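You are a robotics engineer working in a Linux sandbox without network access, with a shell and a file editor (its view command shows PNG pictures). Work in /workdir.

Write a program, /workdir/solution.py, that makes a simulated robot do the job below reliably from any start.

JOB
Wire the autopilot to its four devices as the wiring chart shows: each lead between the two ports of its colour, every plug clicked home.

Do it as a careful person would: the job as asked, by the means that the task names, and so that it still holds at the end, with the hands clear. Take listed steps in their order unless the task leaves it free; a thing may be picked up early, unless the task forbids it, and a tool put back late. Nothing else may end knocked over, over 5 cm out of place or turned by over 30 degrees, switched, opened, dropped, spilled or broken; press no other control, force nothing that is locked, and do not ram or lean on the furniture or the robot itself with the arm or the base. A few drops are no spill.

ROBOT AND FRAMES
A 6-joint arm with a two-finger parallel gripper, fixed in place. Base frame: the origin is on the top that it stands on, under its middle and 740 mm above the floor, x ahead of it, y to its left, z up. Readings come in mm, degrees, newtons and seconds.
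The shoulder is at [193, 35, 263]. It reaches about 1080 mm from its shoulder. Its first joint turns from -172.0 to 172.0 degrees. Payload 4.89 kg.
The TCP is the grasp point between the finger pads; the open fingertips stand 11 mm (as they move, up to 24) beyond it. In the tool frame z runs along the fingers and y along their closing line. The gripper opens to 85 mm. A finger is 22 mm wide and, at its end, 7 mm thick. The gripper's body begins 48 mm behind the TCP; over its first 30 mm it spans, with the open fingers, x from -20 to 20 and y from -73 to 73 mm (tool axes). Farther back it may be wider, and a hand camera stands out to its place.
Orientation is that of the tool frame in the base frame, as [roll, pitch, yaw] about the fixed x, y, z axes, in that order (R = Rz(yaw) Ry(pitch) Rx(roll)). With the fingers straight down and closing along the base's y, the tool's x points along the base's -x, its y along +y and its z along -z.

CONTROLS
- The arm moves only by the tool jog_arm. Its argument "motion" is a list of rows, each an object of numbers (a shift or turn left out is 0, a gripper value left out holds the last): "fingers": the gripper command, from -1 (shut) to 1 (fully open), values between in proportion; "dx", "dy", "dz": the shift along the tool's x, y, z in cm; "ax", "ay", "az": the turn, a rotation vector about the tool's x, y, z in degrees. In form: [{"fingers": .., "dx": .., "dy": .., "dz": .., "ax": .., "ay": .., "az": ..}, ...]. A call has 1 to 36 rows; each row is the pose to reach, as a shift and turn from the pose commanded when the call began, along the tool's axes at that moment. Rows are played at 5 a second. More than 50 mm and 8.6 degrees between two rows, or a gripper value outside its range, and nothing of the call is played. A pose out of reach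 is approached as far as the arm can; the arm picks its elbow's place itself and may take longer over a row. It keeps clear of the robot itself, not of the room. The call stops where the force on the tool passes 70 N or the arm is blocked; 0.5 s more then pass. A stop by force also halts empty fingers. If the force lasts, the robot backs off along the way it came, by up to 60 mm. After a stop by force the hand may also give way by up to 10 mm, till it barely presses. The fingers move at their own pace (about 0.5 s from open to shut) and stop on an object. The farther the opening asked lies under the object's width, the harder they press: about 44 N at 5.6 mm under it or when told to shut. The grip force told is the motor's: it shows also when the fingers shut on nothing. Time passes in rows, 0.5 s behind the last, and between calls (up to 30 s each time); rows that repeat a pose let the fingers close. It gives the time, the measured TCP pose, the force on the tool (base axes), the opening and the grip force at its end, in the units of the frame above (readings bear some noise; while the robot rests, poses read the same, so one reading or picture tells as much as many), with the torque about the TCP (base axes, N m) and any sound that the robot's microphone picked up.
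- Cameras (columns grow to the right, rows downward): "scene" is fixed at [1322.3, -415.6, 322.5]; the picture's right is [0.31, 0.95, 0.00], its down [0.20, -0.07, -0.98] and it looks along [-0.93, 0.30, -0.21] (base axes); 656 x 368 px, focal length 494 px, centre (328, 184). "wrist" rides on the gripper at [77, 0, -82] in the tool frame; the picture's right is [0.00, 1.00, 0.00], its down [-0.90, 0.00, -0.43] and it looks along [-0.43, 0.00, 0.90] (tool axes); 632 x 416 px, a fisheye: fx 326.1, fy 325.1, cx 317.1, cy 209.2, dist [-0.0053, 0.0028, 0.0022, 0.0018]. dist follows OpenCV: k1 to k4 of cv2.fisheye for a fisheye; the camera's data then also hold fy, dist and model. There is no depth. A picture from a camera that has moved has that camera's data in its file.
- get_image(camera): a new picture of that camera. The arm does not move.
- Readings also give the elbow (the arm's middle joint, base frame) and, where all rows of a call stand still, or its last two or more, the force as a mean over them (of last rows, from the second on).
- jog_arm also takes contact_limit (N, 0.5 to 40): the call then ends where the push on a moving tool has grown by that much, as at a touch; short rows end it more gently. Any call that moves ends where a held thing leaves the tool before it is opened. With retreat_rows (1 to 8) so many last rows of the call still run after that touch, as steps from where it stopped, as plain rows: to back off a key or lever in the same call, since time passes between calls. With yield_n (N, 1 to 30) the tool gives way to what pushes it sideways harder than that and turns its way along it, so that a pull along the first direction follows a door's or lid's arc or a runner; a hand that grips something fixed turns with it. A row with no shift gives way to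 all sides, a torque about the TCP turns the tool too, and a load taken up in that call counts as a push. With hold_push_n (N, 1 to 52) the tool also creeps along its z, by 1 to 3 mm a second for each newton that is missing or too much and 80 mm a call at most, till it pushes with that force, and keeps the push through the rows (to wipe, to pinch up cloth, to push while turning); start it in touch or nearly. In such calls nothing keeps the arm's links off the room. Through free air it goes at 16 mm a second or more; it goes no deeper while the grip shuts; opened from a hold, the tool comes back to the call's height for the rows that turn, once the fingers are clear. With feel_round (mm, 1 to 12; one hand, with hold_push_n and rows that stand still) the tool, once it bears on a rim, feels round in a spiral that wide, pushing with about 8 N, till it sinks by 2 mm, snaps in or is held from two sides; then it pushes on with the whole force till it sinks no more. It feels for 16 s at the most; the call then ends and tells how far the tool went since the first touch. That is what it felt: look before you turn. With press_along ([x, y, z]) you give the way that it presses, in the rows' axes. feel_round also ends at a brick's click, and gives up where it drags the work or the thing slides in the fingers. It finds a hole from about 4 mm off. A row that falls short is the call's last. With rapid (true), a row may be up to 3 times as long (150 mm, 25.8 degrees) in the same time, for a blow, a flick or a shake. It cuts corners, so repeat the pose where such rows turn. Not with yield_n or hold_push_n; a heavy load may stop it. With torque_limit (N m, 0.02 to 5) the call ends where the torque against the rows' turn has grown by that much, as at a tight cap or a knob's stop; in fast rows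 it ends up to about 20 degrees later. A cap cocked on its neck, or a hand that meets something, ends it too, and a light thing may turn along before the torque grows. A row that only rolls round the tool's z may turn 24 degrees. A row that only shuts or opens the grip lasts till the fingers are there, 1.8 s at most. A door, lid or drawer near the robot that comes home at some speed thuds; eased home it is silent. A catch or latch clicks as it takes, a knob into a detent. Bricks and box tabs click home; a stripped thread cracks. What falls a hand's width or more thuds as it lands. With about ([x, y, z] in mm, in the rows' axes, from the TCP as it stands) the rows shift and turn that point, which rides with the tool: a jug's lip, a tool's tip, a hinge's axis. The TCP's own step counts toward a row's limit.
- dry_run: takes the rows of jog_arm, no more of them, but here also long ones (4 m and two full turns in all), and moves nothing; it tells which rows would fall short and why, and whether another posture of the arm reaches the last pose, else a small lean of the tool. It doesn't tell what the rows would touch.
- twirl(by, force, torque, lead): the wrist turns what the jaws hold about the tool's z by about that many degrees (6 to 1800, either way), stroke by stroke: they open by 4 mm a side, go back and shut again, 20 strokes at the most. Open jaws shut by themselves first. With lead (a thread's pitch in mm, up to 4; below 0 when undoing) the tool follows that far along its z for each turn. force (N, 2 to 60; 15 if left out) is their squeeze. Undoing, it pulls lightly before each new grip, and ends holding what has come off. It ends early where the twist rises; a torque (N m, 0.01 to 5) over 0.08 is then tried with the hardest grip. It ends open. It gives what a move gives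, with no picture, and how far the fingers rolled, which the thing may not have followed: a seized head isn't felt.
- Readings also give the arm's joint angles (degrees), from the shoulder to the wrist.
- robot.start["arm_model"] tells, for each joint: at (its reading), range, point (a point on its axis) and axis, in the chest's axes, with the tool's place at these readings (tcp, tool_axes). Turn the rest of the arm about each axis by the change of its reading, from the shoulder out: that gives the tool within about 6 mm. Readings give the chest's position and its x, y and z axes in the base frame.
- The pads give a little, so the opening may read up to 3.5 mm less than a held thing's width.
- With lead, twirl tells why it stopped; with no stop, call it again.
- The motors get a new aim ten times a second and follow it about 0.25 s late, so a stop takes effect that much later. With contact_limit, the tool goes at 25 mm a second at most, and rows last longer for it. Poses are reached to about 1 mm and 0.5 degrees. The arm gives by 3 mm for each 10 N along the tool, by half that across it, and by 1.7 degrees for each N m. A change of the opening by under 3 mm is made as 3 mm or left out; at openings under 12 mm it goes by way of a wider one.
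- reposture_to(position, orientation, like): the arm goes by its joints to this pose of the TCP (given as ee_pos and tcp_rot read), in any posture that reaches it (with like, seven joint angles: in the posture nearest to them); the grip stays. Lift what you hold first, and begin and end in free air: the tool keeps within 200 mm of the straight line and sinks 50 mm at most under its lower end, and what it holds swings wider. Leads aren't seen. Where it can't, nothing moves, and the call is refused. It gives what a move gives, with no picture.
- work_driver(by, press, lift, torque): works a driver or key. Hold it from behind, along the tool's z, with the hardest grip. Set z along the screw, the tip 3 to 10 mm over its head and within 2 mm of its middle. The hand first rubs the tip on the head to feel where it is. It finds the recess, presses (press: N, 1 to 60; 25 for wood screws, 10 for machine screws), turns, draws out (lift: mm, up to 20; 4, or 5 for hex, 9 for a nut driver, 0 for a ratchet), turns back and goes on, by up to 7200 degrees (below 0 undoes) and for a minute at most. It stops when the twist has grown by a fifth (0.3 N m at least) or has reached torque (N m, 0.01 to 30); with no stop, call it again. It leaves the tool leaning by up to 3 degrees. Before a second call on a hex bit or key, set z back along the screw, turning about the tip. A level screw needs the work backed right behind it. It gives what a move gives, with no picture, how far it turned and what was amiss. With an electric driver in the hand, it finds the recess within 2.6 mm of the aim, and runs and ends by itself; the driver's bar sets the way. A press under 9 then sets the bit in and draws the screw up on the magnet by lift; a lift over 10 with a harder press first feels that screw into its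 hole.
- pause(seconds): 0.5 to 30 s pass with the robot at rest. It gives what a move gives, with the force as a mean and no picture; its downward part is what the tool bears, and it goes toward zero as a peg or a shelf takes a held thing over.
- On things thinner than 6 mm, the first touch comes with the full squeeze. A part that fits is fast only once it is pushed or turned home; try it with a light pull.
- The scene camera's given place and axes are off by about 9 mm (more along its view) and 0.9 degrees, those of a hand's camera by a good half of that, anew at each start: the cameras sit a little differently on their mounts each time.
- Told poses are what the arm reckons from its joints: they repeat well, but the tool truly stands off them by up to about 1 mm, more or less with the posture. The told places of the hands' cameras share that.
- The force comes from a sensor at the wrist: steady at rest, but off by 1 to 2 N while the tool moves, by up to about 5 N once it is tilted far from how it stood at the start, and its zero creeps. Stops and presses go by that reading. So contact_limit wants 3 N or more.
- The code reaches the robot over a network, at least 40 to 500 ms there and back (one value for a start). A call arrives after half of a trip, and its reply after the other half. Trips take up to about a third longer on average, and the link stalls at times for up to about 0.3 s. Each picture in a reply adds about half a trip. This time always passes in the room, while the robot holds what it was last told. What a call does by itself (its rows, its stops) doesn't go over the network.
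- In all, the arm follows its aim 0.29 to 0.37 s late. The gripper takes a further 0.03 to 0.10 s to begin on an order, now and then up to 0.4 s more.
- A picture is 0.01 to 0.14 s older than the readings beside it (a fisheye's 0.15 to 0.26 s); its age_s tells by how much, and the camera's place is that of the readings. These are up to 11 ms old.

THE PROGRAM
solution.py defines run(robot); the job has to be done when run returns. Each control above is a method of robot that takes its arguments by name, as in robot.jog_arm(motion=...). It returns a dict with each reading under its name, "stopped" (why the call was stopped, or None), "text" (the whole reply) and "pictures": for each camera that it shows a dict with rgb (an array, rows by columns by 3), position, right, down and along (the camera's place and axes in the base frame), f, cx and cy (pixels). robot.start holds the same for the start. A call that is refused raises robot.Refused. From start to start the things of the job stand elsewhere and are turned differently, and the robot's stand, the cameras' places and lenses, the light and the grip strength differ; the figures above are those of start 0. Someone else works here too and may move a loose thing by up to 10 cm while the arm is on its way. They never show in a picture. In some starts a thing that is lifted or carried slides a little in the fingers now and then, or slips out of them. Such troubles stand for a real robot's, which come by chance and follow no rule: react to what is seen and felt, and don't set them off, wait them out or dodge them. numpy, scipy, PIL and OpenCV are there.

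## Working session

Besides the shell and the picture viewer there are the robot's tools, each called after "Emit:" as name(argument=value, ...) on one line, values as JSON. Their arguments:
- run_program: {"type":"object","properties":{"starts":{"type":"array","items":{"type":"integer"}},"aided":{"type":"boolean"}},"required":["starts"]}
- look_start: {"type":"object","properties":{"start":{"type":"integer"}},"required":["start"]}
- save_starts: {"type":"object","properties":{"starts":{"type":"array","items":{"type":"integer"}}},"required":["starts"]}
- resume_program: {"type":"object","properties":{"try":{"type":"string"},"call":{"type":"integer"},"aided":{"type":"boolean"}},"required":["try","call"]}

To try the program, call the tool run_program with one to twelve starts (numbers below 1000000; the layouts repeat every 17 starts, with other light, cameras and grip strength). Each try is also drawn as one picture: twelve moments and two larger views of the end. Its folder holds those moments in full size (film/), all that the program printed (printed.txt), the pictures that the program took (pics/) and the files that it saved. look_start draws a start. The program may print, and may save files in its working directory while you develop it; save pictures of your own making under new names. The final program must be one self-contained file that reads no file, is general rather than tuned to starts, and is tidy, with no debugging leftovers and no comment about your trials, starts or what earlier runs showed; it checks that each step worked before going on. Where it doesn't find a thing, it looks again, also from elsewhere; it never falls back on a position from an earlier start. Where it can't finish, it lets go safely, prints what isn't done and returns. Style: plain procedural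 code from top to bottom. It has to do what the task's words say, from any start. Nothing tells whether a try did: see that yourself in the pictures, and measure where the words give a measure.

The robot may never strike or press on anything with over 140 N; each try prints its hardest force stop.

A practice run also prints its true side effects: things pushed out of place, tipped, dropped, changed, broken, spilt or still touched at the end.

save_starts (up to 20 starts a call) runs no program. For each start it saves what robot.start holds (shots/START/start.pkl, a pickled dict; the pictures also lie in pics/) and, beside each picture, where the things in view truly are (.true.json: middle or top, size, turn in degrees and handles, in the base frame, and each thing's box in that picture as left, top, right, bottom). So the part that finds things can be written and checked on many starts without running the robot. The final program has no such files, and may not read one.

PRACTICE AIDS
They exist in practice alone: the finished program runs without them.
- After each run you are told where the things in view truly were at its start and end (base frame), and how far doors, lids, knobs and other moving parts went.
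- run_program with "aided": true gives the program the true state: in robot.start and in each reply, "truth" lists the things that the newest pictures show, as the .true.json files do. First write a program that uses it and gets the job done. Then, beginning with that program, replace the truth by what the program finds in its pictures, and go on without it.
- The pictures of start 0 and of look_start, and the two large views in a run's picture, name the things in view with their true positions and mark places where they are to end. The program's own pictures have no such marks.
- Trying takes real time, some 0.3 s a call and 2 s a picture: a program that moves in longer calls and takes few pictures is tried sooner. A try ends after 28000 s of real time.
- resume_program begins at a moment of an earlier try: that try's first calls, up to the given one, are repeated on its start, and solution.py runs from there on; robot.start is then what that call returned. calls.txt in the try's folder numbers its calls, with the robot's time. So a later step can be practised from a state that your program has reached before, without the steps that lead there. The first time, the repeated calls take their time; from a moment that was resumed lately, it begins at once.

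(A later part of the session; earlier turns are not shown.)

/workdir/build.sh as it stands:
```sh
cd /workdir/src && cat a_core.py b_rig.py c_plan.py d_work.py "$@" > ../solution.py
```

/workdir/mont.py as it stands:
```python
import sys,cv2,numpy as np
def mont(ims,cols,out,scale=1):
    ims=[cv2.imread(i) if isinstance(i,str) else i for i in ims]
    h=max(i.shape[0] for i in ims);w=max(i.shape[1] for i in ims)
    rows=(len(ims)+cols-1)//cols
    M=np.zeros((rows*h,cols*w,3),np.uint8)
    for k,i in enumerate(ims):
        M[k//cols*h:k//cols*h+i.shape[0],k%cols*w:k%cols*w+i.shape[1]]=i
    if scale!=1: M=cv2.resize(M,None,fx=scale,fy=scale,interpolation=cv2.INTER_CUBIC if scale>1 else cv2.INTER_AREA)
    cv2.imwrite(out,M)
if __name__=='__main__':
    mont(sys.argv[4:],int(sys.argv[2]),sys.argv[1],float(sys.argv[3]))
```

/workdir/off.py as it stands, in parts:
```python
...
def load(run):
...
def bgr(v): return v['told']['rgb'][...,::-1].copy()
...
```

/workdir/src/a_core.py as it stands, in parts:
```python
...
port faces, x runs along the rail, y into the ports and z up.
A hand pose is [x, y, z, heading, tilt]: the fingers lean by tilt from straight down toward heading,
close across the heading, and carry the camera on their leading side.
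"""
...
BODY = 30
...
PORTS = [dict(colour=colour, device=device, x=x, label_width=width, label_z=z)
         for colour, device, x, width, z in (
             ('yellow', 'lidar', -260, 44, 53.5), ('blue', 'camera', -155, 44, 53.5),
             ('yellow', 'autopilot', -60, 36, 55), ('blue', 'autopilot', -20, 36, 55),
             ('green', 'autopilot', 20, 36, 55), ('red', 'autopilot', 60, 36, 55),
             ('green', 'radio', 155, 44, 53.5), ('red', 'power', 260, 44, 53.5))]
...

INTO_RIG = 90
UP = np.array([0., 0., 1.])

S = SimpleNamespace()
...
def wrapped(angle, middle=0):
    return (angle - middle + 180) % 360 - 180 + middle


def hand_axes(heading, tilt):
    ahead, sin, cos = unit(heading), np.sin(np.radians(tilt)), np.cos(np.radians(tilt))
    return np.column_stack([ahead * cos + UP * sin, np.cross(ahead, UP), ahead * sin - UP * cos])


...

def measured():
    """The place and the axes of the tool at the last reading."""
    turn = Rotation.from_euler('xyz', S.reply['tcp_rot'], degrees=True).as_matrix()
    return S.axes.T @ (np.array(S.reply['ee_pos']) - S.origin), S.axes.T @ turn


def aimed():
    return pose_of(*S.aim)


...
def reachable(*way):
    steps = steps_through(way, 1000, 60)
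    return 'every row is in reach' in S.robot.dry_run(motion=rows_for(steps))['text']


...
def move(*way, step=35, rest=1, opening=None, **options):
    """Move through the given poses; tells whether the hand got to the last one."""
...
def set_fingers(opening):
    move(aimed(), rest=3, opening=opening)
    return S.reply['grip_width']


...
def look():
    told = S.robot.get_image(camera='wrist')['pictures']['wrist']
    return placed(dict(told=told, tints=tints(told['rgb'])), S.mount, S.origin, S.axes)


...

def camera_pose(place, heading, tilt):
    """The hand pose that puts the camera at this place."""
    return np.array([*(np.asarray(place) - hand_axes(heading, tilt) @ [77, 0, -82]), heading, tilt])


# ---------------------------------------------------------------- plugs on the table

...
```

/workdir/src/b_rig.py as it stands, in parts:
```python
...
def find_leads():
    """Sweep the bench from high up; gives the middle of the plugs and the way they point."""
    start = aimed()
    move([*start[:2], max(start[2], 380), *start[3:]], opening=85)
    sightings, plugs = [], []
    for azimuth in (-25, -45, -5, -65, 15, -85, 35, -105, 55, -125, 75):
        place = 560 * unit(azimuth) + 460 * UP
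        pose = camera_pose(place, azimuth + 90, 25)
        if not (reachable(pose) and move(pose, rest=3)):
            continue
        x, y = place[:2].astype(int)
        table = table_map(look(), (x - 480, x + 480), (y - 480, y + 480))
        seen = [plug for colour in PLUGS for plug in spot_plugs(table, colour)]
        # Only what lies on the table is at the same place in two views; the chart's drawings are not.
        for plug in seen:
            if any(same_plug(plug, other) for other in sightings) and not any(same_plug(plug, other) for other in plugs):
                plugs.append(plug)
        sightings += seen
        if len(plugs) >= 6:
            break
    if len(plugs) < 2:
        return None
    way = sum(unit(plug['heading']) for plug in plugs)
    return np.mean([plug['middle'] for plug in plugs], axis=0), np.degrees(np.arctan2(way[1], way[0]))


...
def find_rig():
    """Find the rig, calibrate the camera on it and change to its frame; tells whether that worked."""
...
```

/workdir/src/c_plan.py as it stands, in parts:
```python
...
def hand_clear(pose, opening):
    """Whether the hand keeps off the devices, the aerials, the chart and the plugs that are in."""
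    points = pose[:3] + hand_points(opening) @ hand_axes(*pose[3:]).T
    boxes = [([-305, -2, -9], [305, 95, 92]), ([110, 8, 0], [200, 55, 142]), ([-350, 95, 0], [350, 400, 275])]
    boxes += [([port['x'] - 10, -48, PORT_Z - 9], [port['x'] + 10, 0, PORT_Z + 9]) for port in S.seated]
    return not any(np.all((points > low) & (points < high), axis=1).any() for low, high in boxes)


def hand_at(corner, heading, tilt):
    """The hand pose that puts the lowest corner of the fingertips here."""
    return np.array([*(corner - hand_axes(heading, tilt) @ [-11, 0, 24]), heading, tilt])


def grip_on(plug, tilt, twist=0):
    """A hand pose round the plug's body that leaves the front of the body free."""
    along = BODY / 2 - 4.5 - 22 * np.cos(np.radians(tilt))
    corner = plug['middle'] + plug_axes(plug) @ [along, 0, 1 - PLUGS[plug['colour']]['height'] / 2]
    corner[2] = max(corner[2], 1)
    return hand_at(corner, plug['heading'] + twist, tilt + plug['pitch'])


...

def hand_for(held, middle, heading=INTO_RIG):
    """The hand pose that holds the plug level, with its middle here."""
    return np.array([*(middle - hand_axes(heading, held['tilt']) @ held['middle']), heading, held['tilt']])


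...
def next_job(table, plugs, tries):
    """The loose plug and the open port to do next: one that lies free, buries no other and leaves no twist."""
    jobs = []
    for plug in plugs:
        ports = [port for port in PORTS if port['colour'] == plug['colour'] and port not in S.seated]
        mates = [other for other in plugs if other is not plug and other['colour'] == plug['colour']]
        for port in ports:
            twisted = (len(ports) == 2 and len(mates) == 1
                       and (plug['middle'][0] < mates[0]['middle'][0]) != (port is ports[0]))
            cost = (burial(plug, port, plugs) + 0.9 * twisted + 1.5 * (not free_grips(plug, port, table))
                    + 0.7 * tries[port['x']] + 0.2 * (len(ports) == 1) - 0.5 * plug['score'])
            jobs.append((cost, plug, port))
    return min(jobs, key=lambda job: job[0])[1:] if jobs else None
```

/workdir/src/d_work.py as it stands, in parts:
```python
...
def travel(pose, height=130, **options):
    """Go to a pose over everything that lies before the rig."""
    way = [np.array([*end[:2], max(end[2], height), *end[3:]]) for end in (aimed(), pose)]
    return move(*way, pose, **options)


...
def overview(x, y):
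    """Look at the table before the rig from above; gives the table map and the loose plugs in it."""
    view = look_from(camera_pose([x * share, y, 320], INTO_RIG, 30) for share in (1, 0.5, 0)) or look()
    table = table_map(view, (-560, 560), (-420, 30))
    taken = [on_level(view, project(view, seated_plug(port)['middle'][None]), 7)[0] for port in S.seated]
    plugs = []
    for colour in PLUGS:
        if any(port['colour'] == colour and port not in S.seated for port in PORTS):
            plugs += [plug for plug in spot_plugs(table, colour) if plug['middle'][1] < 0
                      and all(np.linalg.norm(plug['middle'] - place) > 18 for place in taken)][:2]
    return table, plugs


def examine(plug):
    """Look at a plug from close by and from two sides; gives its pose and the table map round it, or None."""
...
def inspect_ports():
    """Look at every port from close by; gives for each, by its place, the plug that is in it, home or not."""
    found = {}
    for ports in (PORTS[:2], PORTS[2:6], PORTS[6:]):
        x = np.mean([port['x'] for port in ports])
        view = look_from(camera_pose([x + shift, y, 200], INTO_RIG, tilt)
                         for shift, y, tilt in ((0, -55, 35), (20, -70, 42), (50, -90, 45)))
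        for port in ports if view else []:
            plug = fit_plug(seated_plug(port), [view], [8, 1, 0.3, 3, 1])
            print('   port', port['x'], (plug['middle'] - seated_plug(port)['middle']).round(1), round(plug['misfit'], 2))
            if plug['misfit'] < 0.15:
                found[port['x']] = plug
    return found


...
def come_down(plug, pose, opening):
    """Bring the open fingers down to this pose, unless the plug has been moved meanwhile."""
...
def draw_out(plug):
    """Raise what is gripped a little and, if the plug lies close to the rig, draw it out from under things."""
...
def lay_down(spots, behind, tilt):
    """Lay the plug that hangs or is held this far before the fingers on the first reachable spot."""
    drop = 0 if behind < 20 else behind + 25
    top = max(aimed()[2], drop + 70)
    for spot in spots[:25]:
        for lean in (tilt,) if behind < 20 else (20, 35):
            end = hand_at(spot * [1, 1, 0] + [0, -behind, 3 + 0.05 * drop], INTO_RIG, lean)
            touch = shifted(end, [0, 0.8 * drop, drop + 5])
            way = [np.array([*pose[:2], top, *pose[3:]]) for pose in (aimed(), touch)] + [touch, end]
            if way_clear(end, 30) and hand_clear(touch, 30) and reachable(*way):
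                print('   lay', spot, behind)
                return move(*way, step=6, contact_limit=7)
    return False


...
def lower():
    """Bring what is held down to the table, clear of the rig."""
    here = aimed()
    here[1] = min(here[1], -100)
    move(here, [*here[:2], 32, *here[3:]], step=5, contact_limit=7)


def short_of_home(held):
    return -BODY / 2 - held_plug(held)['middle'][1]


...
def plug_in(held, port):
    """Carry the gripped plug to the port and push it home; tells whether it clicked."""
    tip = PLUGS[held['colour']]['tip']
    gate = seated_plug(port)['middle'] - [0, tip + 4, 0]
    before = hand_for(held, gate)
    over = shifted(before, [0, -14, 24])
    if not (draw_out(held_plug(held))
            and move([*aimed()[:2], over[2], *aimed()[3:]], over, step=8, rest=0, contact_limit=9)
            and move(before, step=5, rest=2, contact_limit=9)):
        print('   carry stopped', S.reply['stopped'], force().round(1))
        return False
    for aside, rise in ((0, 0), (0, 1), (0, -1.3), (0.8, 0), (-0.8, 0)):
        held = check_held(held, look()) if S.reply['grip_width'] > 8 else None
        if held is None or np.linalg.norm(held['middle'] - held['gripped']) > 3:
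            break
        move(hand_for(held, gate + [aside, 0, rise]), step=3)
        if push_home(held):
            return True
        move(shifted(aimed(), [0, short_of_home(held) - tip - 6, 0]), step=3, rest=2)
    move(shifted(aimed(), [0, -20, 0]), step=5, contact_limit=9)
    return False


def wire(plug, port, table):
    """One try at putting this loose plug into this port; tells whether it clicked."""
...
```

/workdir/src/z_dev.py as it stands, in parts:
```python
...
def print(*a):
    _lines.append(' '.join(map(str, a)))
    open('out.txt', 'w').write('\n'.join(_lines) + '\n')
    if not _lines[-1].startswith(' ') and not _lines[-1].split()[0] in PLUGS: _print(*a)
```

View /workdir/tmp/a.png

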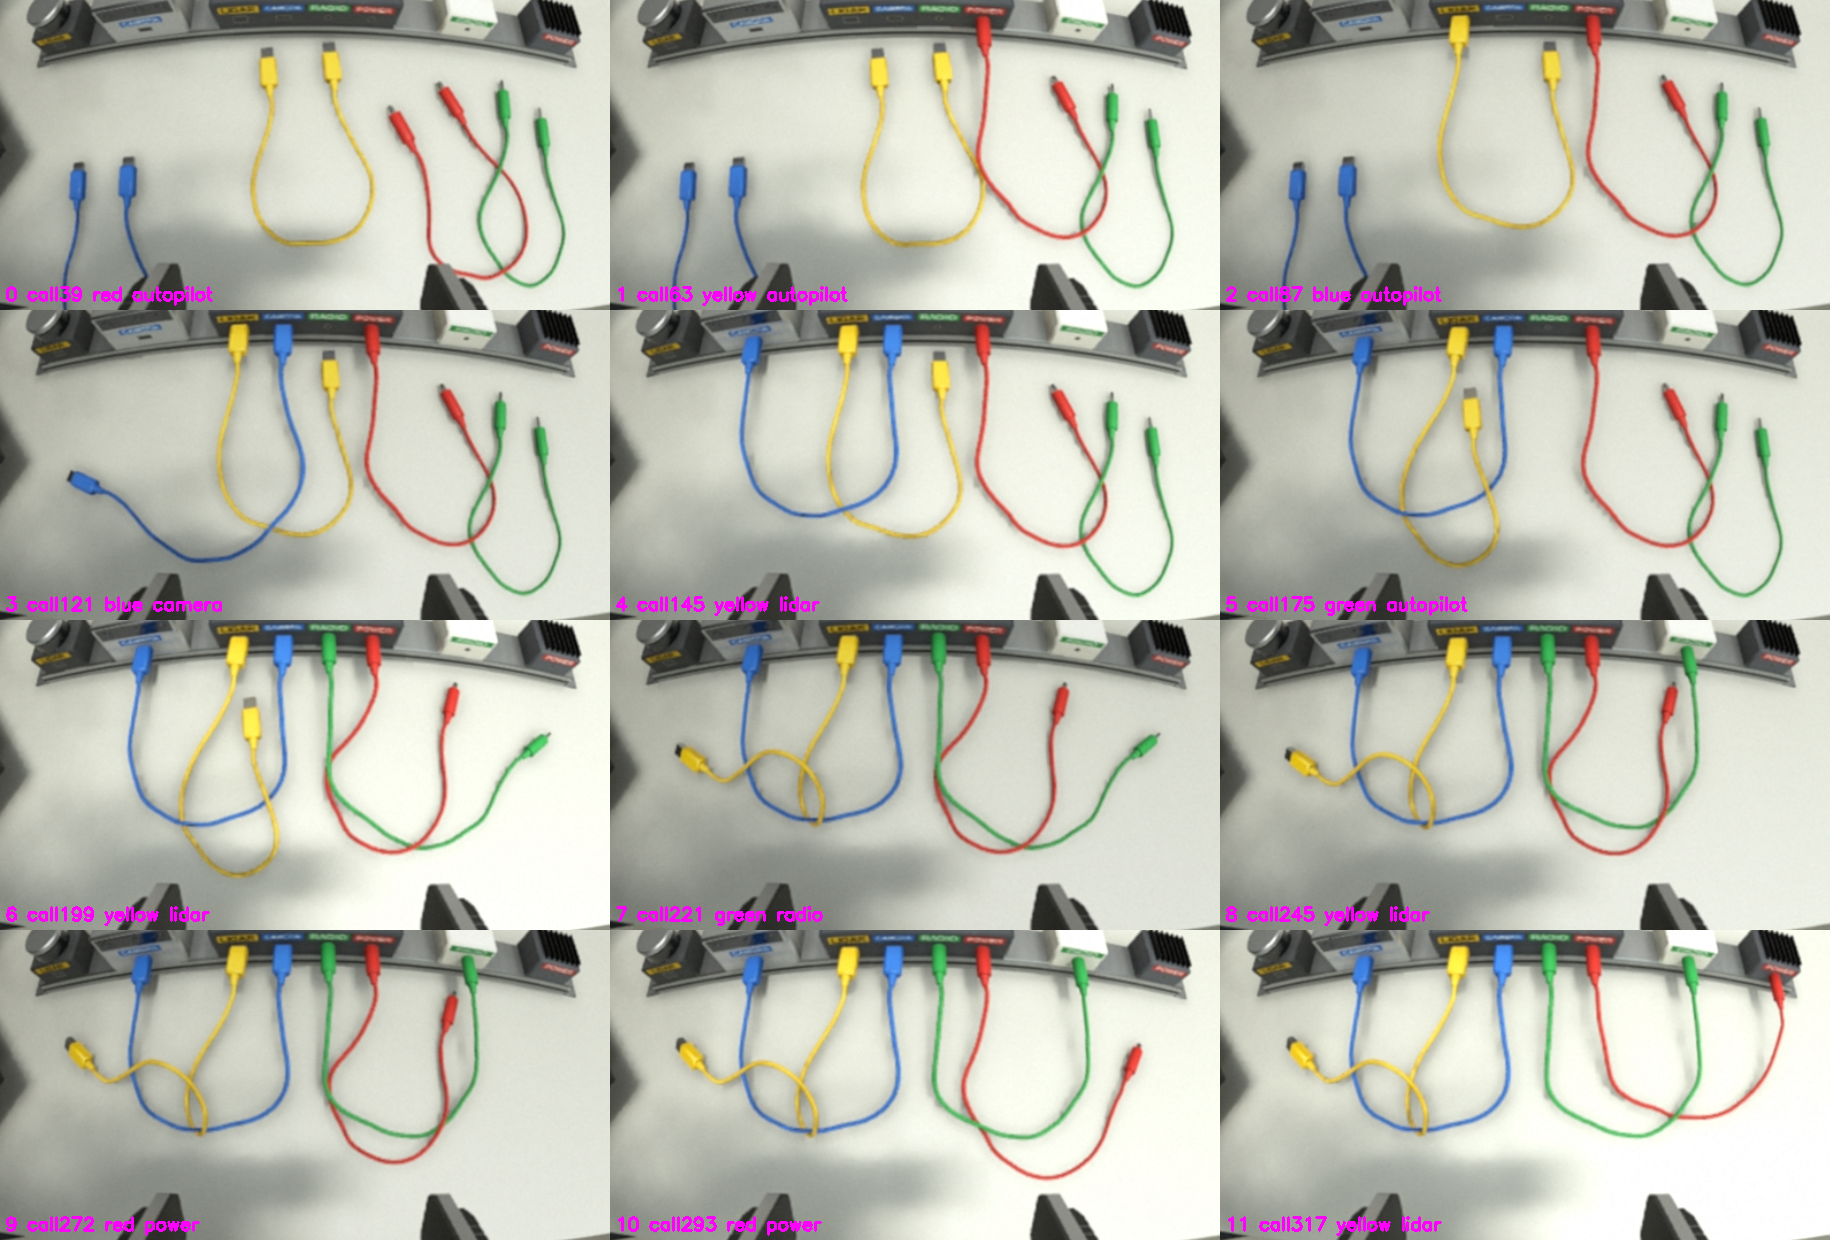

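```bash
cd /workdir/src && python - <<'E'
import re
s=open('a_core.py').read()
a=s.index("def hand_axes"); b=s.index("def measured")
s=s[:a]+'''def hand_axes(heading, tilt, roll):
    return Rotation.from_euler('ZXY', [heading, roll, -tilt], degrees=True).as_matrix() * [1, -1, -1]


def pose_of(place, axes):
    heading, roll, lean = Rotation.from_matrix(axes * [1, -1, -1]).as_euler('ZXY', degrees=True)
    return np.array([*place, wrapped(heading, 120), -lean, roll])


def pose_with(point, place, heading, tilt, roll=0):
    """The hand pose that puts this point of the tool at this place."""
    return np.array([*(np.asarray(place) - hand_axes(heading, tilt, roll) @ point), heading, tilt, roll])


def shifted(pose, shift):
    return pose + [*shift, 0, 0, 0]


def at_height(pose, z):
    return shifted(pose, (z - pose[2]) * UP)


'''+s[b:]
a=s.index("def camera_pose"); b=s.index("# ---------------------------------------------------------------- plugs on the table")
s=s[:a]+s[b:]
s=s.replace("INTO_RIG = 90\n","""# Points of the tool: the camera, and the corner of the fingertips that is lowest when the hand tilts.
CAMERA = np.array([77, 0, -82])
CORNER = np.array([-11, 0, 24])

INTO_RIG = 90
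""")
s=s.replace("""A hand pose is [x, y, z, heading, tilt]: the fingers lean by tilt from straight down toward heading,
close across the heading, and carry the camera on their leading side.""","""A hand pose is [x, y, z, heading, tilt, roll]: the fingers lean by tilt from straight down toward heading,
close across the heading and carry the camera on their leading side; roll turns all that about the heading.""")
open('a_core.py','w').write(s)
for f in ('b_rig.py','c_plan.py','d_work.py'):
    s=open(f).read()
    if f=='c_plan.py':
        a=s.index("def hand_at"); b=s.index("def grip_on"); s=s[:a]+s[b:]
        s=s.replace("np.array([*(middle - hand_axes(heading, held['tilt']) @ held['middle']), heading, held['tilt']])","pose_with(held['middle'], middle, INTO_RIG, held['tilt'])").replace("def hand_for(held, middle, heading=INTO_RIG)","def hand_for(held, middle)")
        s=s.replace("@ [-11, 0, 24]","@ CORNER").replace("0.9 * twisted","4 * twisted")
    s=s.replace("camera_pose(","pose_with(CAMERA, ").replace("hand_at(","pose_with(CORNER, ")
    s=s.replace("move([*start[:2], max(start[2], 380), *start[3:]], opening=85)","move(at_height(start, max(start[2], 380)), opening=85)")
    s=s.replace("np.array([*end[:2], max(end[2], height), *end[3:]])","at_height(end, max(end[2], height))")
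    s=s.replace("np.array([*pose[:2], top, *pose[3:]])","at_height(pose, top)")
    s=s.replace("[*here[:2], 32, *here[3:]]","at_height(here, 32)").replace("[*aimed()[:2], over[2], *aimed()[3:]]","at_height(aimed(), over[2])")
    if f=='d_work.py':
        s=s.replace("if plug['misfit'] < 0.15:","if plug['misfit'] < 0.15 and plug['middle'][1] < -BODY / 2 + 4:")
        s=s.replace('''def short_of_home(held):''','''def tip_over(plug, spots, roll):
    """Set the gripped plug down rolled by so much, for it to fall on its next face."""
    place, axes = measured()
    middle = axes.T @ (plug['middle'] - place) * [1, 0, 1]
    tilt = aimed()[4]
    for spot in spots[:25]:
        upright, rolled = (pose_with(middle, [*spot[:2], 20], INTO_RIG, tilt, angle) for angle in (0, roll))
        away = shifted(rolled, -35 * hand_axes(*rolled[3:])[:, 2] + 10 * UP)
        way = [at_height(aimed(), 90), at_height(upright, 90), shifted(rolled, 30 * UP), rolled]
        if hand_clear(rolled, 26) and hand_clear(away, 26) and reachable(*way, away):
            move(*way, step=6, contact_limit=7)
            set_fingers(S.reply['grip_width'] + 7)
            move(away, at_height(upright, 90), step=8)
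            return True
    return False


def short_of_home(held):''')
    open(f,'w').write(s)
E
cat > x_key.py <<'E'
def run(robot):
    S.robot, S.reply, S.seated = robot, robot.start, []
    S.origin, S.axes, S.mount = np.zeros(3), np.eye(3), np.zeros(6)
    S.aim, S.readings = measured(), 1
    find_rig()
    for colour, port, x in (('yellow', PORTS[2], -80), ('blue', PORTS[3], -170)):
        near = np.array([x+60, -100, 0])
        for k in range(3):
            table, plugs = overview(0, -200)
            plug = min([p for p in plugs if p['colour']==colour], key=lambda p: np.linalg.norm(p['middle']-near))
            print(colour, k)
            if k == 2:
                print('wired', wire(plug, port, table)); S.seated.append(port); break
            plug, m = examine(plug)
            pose = grip_on(plug, 10)
            come_down(plug, pose, 30); print('   w', set_fingers(0)); look()
            draw_out(plug)
            plug = dict(plug, middle=plug['middle'] + aimed()[:3] - pose[:3])
            near = np.array([x, -110, 0])
            print('   tip', tip_over(plug, [near, near+[20,0,0], near+[40,0,0]], -66 if k == 0 else -55))
E
sh ../build.sh x_key.py z_dev.py
```

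```text
(no output)
```

Emit:
run_program(starts=[11])

```text
start 11: the program ran to its end; ended at 269 s after 164 calls; force stops 0; side effects: none; picture: runs/017_start11/film.png
truly, at the start (base frame, mm): yellow lead middle [444.0, -233.0, 3.0]; yellow plug middle [465.0, -126.0, 7.0], turned -27.0 degrees; yellow plug middle [519.0, -153.0, 7.0], turned -27.0 degrees; blue lead middle [285.0, -205.0, 3.0]; blue plug middle [318.0, -103.0, 6.0], turned -34.0 degrees; blue plug middle [368.0, -136.0, 6.0], turned -34.0 degrees; green lead middle [735.0, -202.0, 4.0]; green plug middle [696.0, -98.0, 6.0], turned 8.0 degrees; green plug middle [754.0, -94.0, 7.0], turned 4.0 degrees; red lead middle [633.0, -176.0, 3.0]; red plug middle [591.0, -77.0, 7.0], turned 6.0 degrees; red plug middle [650.0, -70.0, 7.0], turned 7.0 degrees; wiring chart middle [451.0, 173.0, 133.0], turned 1.0 degrees
truly, at the end (base frame, mm): yellow lead middle [463.0, -176.0, 12.0]; yellow plug middle [480.0, -38.0, 40.0], turned 0.0 degrees; yellow plug middle [541.0, -137.0, 7.0], turned -32.0 degrees; blue lead middle [460.0, -160.0, 14.0]; blue plug middle [334.0, -95.0, 6.0], turned 45.0 degrees; blue plug middle [520.0, -40.0, 40.0], turned 0.0 degrees; green lead middle [735.0, -202.0, 4.0]; green plug middle [696.0, -98.0, 6.0], turned 8.0 degrees; green plug middle [754.0, -94.0, 7.0], turned 4.0 degrees; red lead middle [633.0, -176.0, 3.0]; red plug middle [591.0, -77.0, 7.0], turned 6.0 degrees; red plug middle [650.0, -70.0, 7.0], turned 7.0 degrees; wiring chart middle [451.0, 173.0, 133.0], turned 1.0 degrees
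rig at [540.5 -24.6   0. ], from 46 label sightings that agree to 0.28 px
wired True
wired True
```

```bash
cd /workdir && cat runs/017_start11/out.txt; cat > v4.py <<'E'
from off import *
L,V=load(sys.argv[1]); H=[v for v in V if v['meta']['stack'][0]=='look' or 'pick_up' in v['meta']['stack'][-3:] and 'come_down' not in v['meta']['stack']]
ims=[cv2.resize(bgr(v)[160:380,237:397],None,fx=2,fy=2,interpolation=cv2.INTER_CUBIC) for v in H]
mont(ims,6,'tmp/a.png')
E
python v4.py 017_start11
```

```text
rig at [540.5 -24.6   0. ], from 46 label sightings that agree to 0.28 px
yellow 0
   seen [ -22.  -130.1    7.4] [62.95, 1.74, 0.0] 2
   again [-1. -2. -0.] 0.03 [ -24. -134.   27.   63.   10.    0.] 30
   down [-0.  -0.1 -0.1  0.  -0.  -0. ] [ 0.2 -0.   0.7]
   w 16.0
   tip False
yellow 1
   seen [ -75.6 -103.     7.2] [63.18, 1.44, 0.0] 2
   again [-0.9 -2.1 -0. ] 0.03 [ -78. -107.   27.   63.   10.    0.] 30
   down [-0. -0. -0.  0. -0.  0.] [0.3 0.2 0. ]
   w 16.0
   tip False
yellow 2
   seen [ -75.1 -103.4    7.6] [62.82, 1.33, 0.0] 2
   again [-0.1 -0.3 -0. ] 0.0 [ -81. -114.   27.   63.   35.    0.] 29
   down [-0.  -0.1 -0.   0.   0.  -0. ] [ 1.3 -0.7  1.1]
   width 16.0 33.6
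   held [-0.23 -0.64] [0.22 0.03 0.64]
   held [ 0.04 -0.2 ] [0.2  0.02 0.63]
   push 20 True -0.1 [-0.4 -2.5 -1.3]
wired True
blue 0
   seen [-172.1 -111.5    7. ] [55.96, 1.61, 0.0] 2
   again [-1.  -1.4 -0. ] 0.02 [-175. -115.   27.   56.   10.    0.] 30
   down [-0.  -0.  -0.1  0.   0.   0. ] [0.  0.1 0.5]
   w 16.0
   tip False
blue 1
   seen [-171.9 -110.8    6.8] [57.51, 1.91, 0.0] 2
   again [-1.  -1.5 -0. ] 0.02 [-174. -115.   27.   57.   10.    0.] 30
   down [ 0.1 -0.  -0.  -0.  -0.   0. ] [ 0.3 -0.1  0.3]
   w 16.0
   tip False
blue 2
   seen [-169.8 -112.6    6.6] [55.01, 1.43, 0.0] 2
   again [-0.3 -0.  -0. ] 0.0 [-177. -123.   27.   55.   35.    0.] 29
   down [-0.1 -0.   0.1 -0.  -0.   0. ] [ 0.8 -0.6  1.2]
   width 16.0 34.4
   held [ 0.05 -0.9 ] [0.08 0.03 0.44]
   held [-0.3  -0.02] [-0.19  0.02  0.37]
   push 20 True -0.3 [ 1.6 -1.9 -0.9]
wired True
```

View /workdir/tmp/a.png

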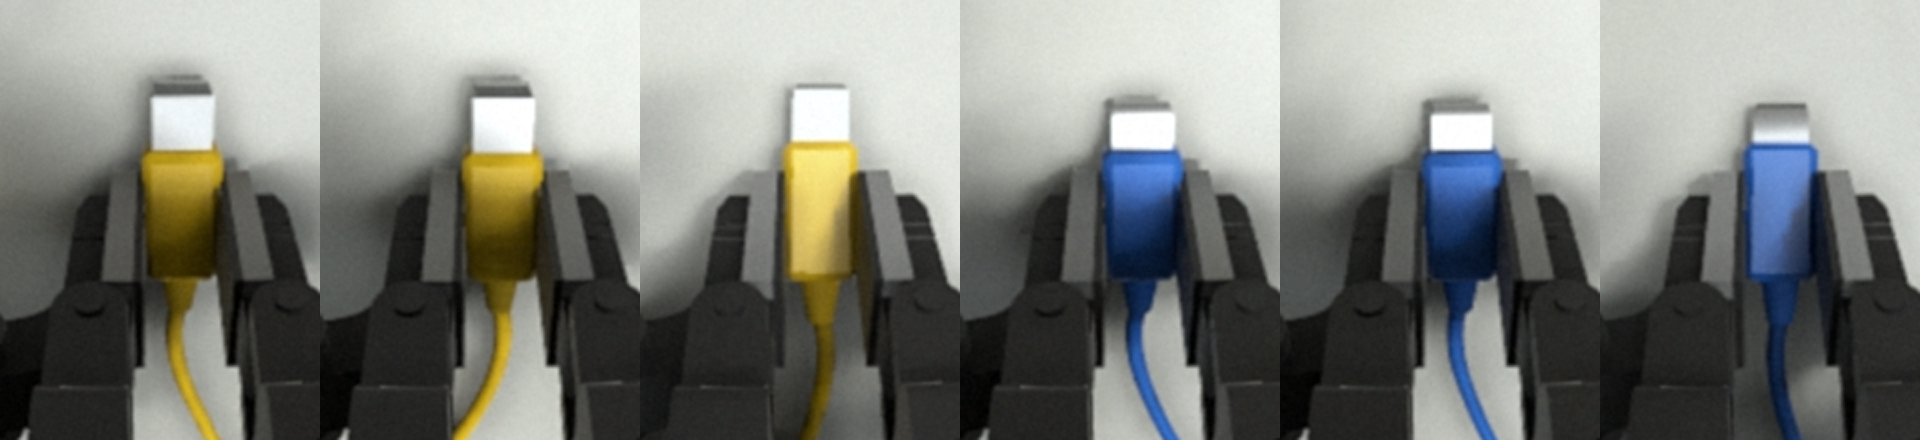

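```bash
cd /workdir; cat build.sh; wc -l src/*.py; cat src/a_core.py
```

```text
cd /workdir/src && cat a_core.py b_rig.py c_plan.py d_work.py "$@" > ../solution.py
  334 src/a_core.py
  151 src/b_rig.py
  183 src/c_plan.py
  270 src/d_work.py
    6 src/x_cal.py
   20 src/x_key.py
   44 src/x_tol.py
   33 src/z_dev.py
 1041 total
"""Wire the autopilot to its four devices, plug by plug, with the wrist camera.

The rig is found by the coloured labels over its ports, which also serve to calibrate the camera.
From then on all places are in the rig's frame: the origin is on the table under the middle of the
port faces, x runs along the rail, y into the ports and z up.
A hand pose is [x, y, z, heading, tilt, roll]: the fingers lean by tilt from straight down toward heading,
close across the heading and carry the camera on their leading side; roll turns all that about the heading.
"""
from types import SimpleNamespace

import cv2
import numpy as np
from scipy.optimize import least_squares
from scipy.spatial.transform import Rotation

# Plug bodies in mm; every body is BODY long, with a boot behind it and a metal tip before it.
PLUGS = {
    'yellow': dict(width=16, height=13, tip=13, round=False),
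    'blue': dict(width=16, height=12, tip=9, round=False),
    'green': dict(width=13, height=13, tip=14, round=True),
    'red': dict(width=13, height=13, tip=10, round=True),
}
BODY = 30
BOOT = 10

# Ports from left to right: colour, device, place on the rail, width and height of the label's middle.
PORTS = [dict(colour=colour, device=device, x=x, label_width=width, label_z=z)
         for colour, device, x, width, z in (
             ('yellow', 'lidar', -260, 44, 53.5), ('blue', 'camera', -155, 44, 53.5),
             ('yellow', 'autopilot', -60, 36, 55), ('blue', 'autopilot', -20, 36, 55),
             ('green', 'autopilot', 20, 36, 55), ('red', 'autopilot', 60, 36, 55),
             ('green', 'radio', 155, 44, 53.5), ('red', 'power', 260, 44, 53.5))]
PORT_Z = 40
LABEL_HEIGHT = 9

# Points of the tool: the camera, and the corner of the fingertips that is lowest when the hand tilts.
CAMERA = np.array([77, 0, -82])
CORNER = np.array([-11, 0, 24])

INTO_RIG = 90
UP = np.array([0., 0., 1.])

S = SimpleNamespace()


# ---------------------------------------------------------------- moving

def unit(heading):
    return np.array([np.cos(np.radians(heading)), np.sin(np.radians(heading)), 0.])


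def wrapped(angle, middle=0):
    return (angle - middle + 180) % 360 - 180 + middle


def hand_axes(heading, tilt, roll):
    return Rotation.from_euler('ZXY', [heading, roll, -tilt], degrees=True).as_matrix() * [1, -1, -1]


def pose_of(place, axes):
    heading, roll, lean = Rotation.from_matrix(axes * [1, -1, -1]).as_euler('ZXY', degrees=True)
    return np.array([*place, wrapped(heading, 120), -lean, roll])


def pose_with(point, place, heading, tilt, roll=0):
    """The hand pose that puts this point of the tool at this place."""
    return np.array([*(np.asarray(place) - hand_axes(heading, tilt, roll) @ point), heading, tilt, roll])


def shifted(pose, shift):
    return pose + [*shift, 0, 0, 0]


def at_height(pose, z):
    return shifted(pose, (z - pose[2]) * UP)


def measured():
    """The place and the axes of the tool at the last reading."""
    turn = Rotation.from_euler('xyz', S.reply['tcp_rot'], degrees=True).as_matrix()
    return S.axes.T @ (np.array(S.reply['ee_pos']) - S.origin), S.axes.T @ turn


def aimed():
    return pose_of(*S.aim)


def force():
    return S.axes.T @ np.array(S.reply['wrist_force'])


def steps_through(way, step, turn):
    steps, last = [], aimed()
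    for pose in way:
        change = np.asarray(pose, float) - last
        count = int(np.ceil(max(1, np.linalg.norm(change[:3]) / step, np.linalg.norm(change[3:]) / turn)))
        steps += [last + change * k / count for k in range(1, count + 1)]
        last = steps[-1]
    return steps


def rows_for(steps):
    place, axes = S.aim
    rows = []
    for pose in steps:
        shift = axes.T @ (pose[:3] - place) / 10
        turn = Rotation.from_matrix(axes.T @ hand_axes(*pose[3:])).as_rotvec(degrees=True)
        rows.append(dict(zip(('dx', 'dy', 'dz', 'ax', 'ay', 'az'), map(float, [*shift, *turn]))))
    return rows


def reachable(*way):
    steps = steps_through(way, 1000, 60)
    return 'every row is in reach' in S.robot.dry_run(motion=rows_for(steps))['text']


def trust_reading(share):
    """Shift the reckoned aim toward the measured pose, which scatters round it."""
    (place, axes), (seen_place, seen_axes) = S.aim, measured()
    turn = Rotation.from_matrix(axes.T @ seen_axes) ** share
    S.aim = place + share * (seen_place - place), axes @ turn.as_matrix()


def move(*way, step=35, rest=1, opening=None, **options):
    """Move through the given poses; tells whether the hand got to the last one."""
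    steps = steps_through(way, step, 7)
    steps += [steps[-1]] * rest
    while steps:
        part, steps = steps[:36], steps[36:]
        rows = rows_for(part)
        if opening is not None:
            rows[0]['fingers'] = opening / 42.5 - 1
        S.reply = S.robot.jog_arm(motion=rows, **options)
        S.aim = part[-1][:3], hand_axes(*part[-1][3:])
        if S.reply['stopped'] or 'out of reach' in S.reply['text']:
            S.aim, S.readings = measured(), 1
            return False
    if rest and np.linalg.norm(force()) < 4:
        S.readings = min(S.readings + 1, 6)
        trust_reading(1 / S.readings)
    return True


def set_fingers(opening):
    move(aimed(), rest=3, opening=opening)
    return S.reply['grip_width']


# ---------------------------------------------------------------- seeing

def tints(rgb):
    """For each lead colour, how strongly each pixel shows it: about 1 on the colour itself, 0 on grey."""
    r, g, b = np.moveaxis(rgb.astype(np.float32), -1, 0)
    level = np.maximum(np.maximum(r, g), b) + 15
    return {'yellow': (np.minimum(r, g) - b - np.maximum(0, np.abs(r - g) - 0.3 * level)) / level / 0.55,
            'blue': (b - np.maximum(r, g)) / level / 0.38,
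            'green': (g - np.maximum(r, b)) / level / 0.42,
            'red': (r - np.maximum(g, b) - np.maximum(0, g - b)) / level / 0.58}


def placed(view, mount, origin, axes):
    """The view with its camera corrected by mount (shift, turn) and given in the frame origin, axes."""
    told = view['told']
    told_axes = np.column_stack([told['right'], told['down'], told['along']])
    turn = Rotation.from_rotvec(mount[3:], degrees=True).as_matrix()
    return dict(view, place=axes.T @ (told['position'] + told_axes @ mount[:3] - origin),
                axes=axes.T @ told_axes @ turn)


def look():
    told = S.robot.get_image(camera='wrist')['pictures']['wrist']
    return placed(dict(told=told, tints=tints(told['rgb'])), S.mount, S.origin, S.axes)


def fisheye_stretch(told, angle):
    return np.polyval([*told['dist'][::-1], 1], angle ** 2)


def project(view, points):
    told = view['told']
    x, y, z = np.moveaxis((points - view['place']) @ view['axes'], -1, 0)
    off = np.hypot(x, y) + 1e-9
    angle = np.arctan2(off, z)
    scale = angle * fisheye_stretch(told, angle) / off
    return np.stack([told['cx'] + told['f'] * scale * x, told['cy'] + told['fy'] * scale * y], -1)


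def in_picture(view, points):
    pixels = project(view, points)
    size = np.array(view['told']['rgb'].shape[1::-1])
    return bool(np.all((pixels > 1) & (pixels < size - 2)) and np.linalg.norm(pixels - size / 2, axis=-1).max() < 335)


def on_level(view, pixels, z):
    """Where the rays through these pixels meet the level z."""
    told = view['told']
    x, y = (pixels[:, 0] - told['cx']) / told['f'], (pixels[:, 1] - told['cy']) / told['fy']
    off = np.hypot(x, y) + 1e-9
    angle = off / fisheye_stretch(told, off)
    rays = np.column_stack([x * np.sin(angle) / off, y * np.sin(angle) / off, np.cos(angle)]) @ view['axes'].T
    return view['place'] + rays * ((z - view['place'][2]) / np.minimum(rays[:, 2:], -1e-3))


def sample(view, points, colour):
    """The colour's tint at a grid of points."""
    pixels = project(view, points).astype(np.float32)
    return cv2.remap(view['tints'][colour], pixels[..., 0], pixels[..., 1], cv2.INTER_LINEAR)


# ---------------------------------------------------------------- plugs on the table

def table_map(view, xs, ys, z=7):
    """Soft masks of the four colours on the level z, as seen from above with one cell for each mm."""
    x, y = np.meshgrid(np.arange(*xs), np.arange(*ys))
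    points = np.stack([x, y, np.full(x.shape, z)], -1).astype(float)
    masks = {colour: np.clip((sample(view, points, colour) - 0.25) / 0.35, 0, 1) for colour in PLUGS}
    return dict(masks=masks, corner=np.array([xs[0], ys[0]]))


def plug_pattern(colour, heading):
    """Weights of a plug's body, of its boot and of the bare table around them."""
    y, x = np.mgrid[-32:33, -32:33]
    ahead = unit(heading)
    along, across = x * ahead[0] + y * ahead[1], np.abs(y * ahead[0] - x * ahead[1])
    half = PLUGS[colour]['width'] / 2
    body = (np.abs(along) < BODY / 2) & (across < half - 0.5)
    boot = (along < -BODY / 2) & (along > -BODY / 2 - BOOT - 4) & (across < 3)
    around = ((np.abs(along) < BODY / 2 + 9) & (across < half + 6)
              & ~((np.abs(along) < BODY / 2 + 1) & (across < half + 1)) & ~((along < 0) & (across < 5)))
    return [(part / part.sum()).astype(np.float32) for part in (body, boot, around)]


def spot_plugs(table, colour):
    """Plugs of this colour in a table map, the clearest first."""
    own = table['masks'][colour]
    hidden = np.max([mask for other, mask in table['masks'].items() if other != colour], axis=0)
    maybe = np.maximum(own, 0.5 * hidden)
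    thick = cv2.blur(own, (11, 11))
    found = []
    while thick.max() > 0.55 and len(found) < 12:
        row, column = np.unravel_index(thick.argmax(), thick.shape)
        own_near, maybe_near = (cv2.getRectSubPix(mask, (97, 97), (int(column), int(row))) for mask in (own, maybe))
        best = dict(score=-1)
        for heading in range(0, 360, 6):
            body, boot, around = plug_pattern(colour, heading)
            score = (cv2.matchTemplate(maybe_near, 0.8 * body + 0.2 * boot, cv2.TM_CCORR)
                     - cv2.matchTemplate(own_near, around, cv2.TM_CCORR))
            _, top, _, cell = cv2.minMaxLoc(score)
            if top > best['score']:
                middle = table['corner'] + [column, row] + cell - 16
                best = dict(score=top, colour=colour, heading=wrapped(heading, 120), pitch=0,
                            middle=np.array([*middle, PLUGS[colour]['height'] / 2]))
        cv2.circle(thick, (int(column), int(row)), 14, 0, -1)
        found.append(best)
    plugs = []
    for plug in sorted(found, key=lambda plug: -plug['score']):
        if plug['score'] > 0.55 and all(np.linalg.norm(plug['middle'] - other['middle']) > 13 for other in plugs):
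            plugs.append(plug)
    return plugs


def plug_axes(plug):
    """Columns: toward the tip, to the left, up."""
    ahead = unit(plug['heading']) * np.cos(np.radians(plug['pitch'])) + UP * np.sin(np.radians(plug['pitch']))
    left = unit(plug['heading'] + 90)
    return np.column_stack([ahead, left, np.cross(ahead, left)])


def plug_solids(colour):
    """Corner points of the body and of the boot, in the plug's axes."""
    kind = PLUGS[colour]
    angles = np.radians(np.arange(0, 360, 15))
    ring = np.column_stack([0 * angles, np.cos(angles), np.sin(angles)])
    if kind['round']:
        body = np.concatenate([ring * kind['width'] / 2 + [end * BODY / 2, 0, 0] for end in (-1, 1)])
    else:
        signs = np.array([[a, b, c] for a in (-1, 1) for b in (-1, 1) for c in (-1, 1)])
        half = np.array([BODY, kind['width'], kind['height']]) / 2
        body = np.concatenate([signs * (half - 1.5 * (1 - axis)) for axis in np.eye(3)])
    return body, np.concatenate([ring * 4.2 - [BODY / 2, 0, 0], ring * 2.8 - [BODY / 2 + BOOT, 0, 0]])


def outside(view, plug, pixels):
    """How many pixels each of these lies outside the plug's outline; below 0 inside."""
    axes, distances = plug_axes(plug), []
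    for solid in plug_solids(plug['colour']):
        corners = project(view, plug['middle'] + solid @ axes.T)
        corners = corners[cv2.convexHull(corners.astype(np.float32), returnPoints=False)[:, 0]]
        normals = (np.roll(corners, -1, axis=0) - corners) @ [[0, -1], [1, 0]]
        normals /= np.linalg.norm(normals, axis=1, keepdims=True) + 1e-9
        distances.append((pixels @ normals.T - np.sum(corners * normals, axis=1)).max(axis=1))
    return np.minimum(*distances)


def changed(plug, change):
    return dict(plug, middle=plug['middle'] + plug_axes(plug) @ change[:3],
                heading=plug['heading'] + change[3], pitch=plug['pitch'] + change[4])


def edge_pixels(view, plug, band):
    """The pixels near the plug's outline that no other lead hides, and how much of its colour each shows."""
    middle = project(view, plug['middle'])
    per_mm = view['told']['f'] / np.linalg.norm(plug['middle'] - view['place'])
    rows, columns = np.indices(view['told']['rgb'].shape[:2])
    cord = project(view, plug['middle'] - (BODY / 2 + BOOT + 5) * plug_axes(plug)[:, 0])
    others = np.max([tint for colour, tint in view['tints'].items() if colour != plug['colour']], axis=0)
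    usable = ((np.hypot(columns - middle[0], rows - middle[1]) < 30 * per_mm)
              & (np.hypot(columns - cord[0], rows - cord[1]) > 8 * per_mm)
              & (cv2.dilate(others, np.ones((3, 3))) < 0.4))
    pixels = np.column_stack([columns[usable], rows[usable]]).astype(float)
    tint, distance = view['tints'][plug['colour']][usable], outside(view, plug, pixels)
    level = max(0.6, np.percentile(tint[distance < 0], 70)) if np.any(distance < 0) else 1
    near = np.abs(distance) < band * per_mm
    return pixels[near], np.clip((tint[near] / level - 0.2) / 0.6, 0, 1)


def fit_plug(plug, views, leeway):
    """Fit the plug's outline to the views. leeway: how far it may be off along, across, up, in heading and pitch.

    The result's 'misfit' is the share of the pixels near the outline that disagree.
    """
    guess = np.zeros(6)
    for band, softness in ((7, 6), (4, 3), (2.5, 2)):
        edges = [(view, *edge_pixels(view, changed(plug, guess), band)) for view in views]

        def misses(trial):
            parts = [0.5 - 0.5 * np.tanh((outside(view, changed(plug, trial), pixels) - trial[5]) * 2 / softness) - shown
                     for view, pixels, shown in edges]
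            return np.concatenate([*parts, 2 * trial / [*leeway, 0.5]])

        fit = least_squares(misses, guess, loss='linear', diff_step=None, xtol=1e-3, ftol=1e-4, max_nfev=15)
        guess = fit.x
    wrong = np.abs(fit.fun[:-6]) > 0.6
    return dict(changed(plug, guess), misfit=wrong.mean() if len(wrong) > 50 else 1, swell=guess[5])
```

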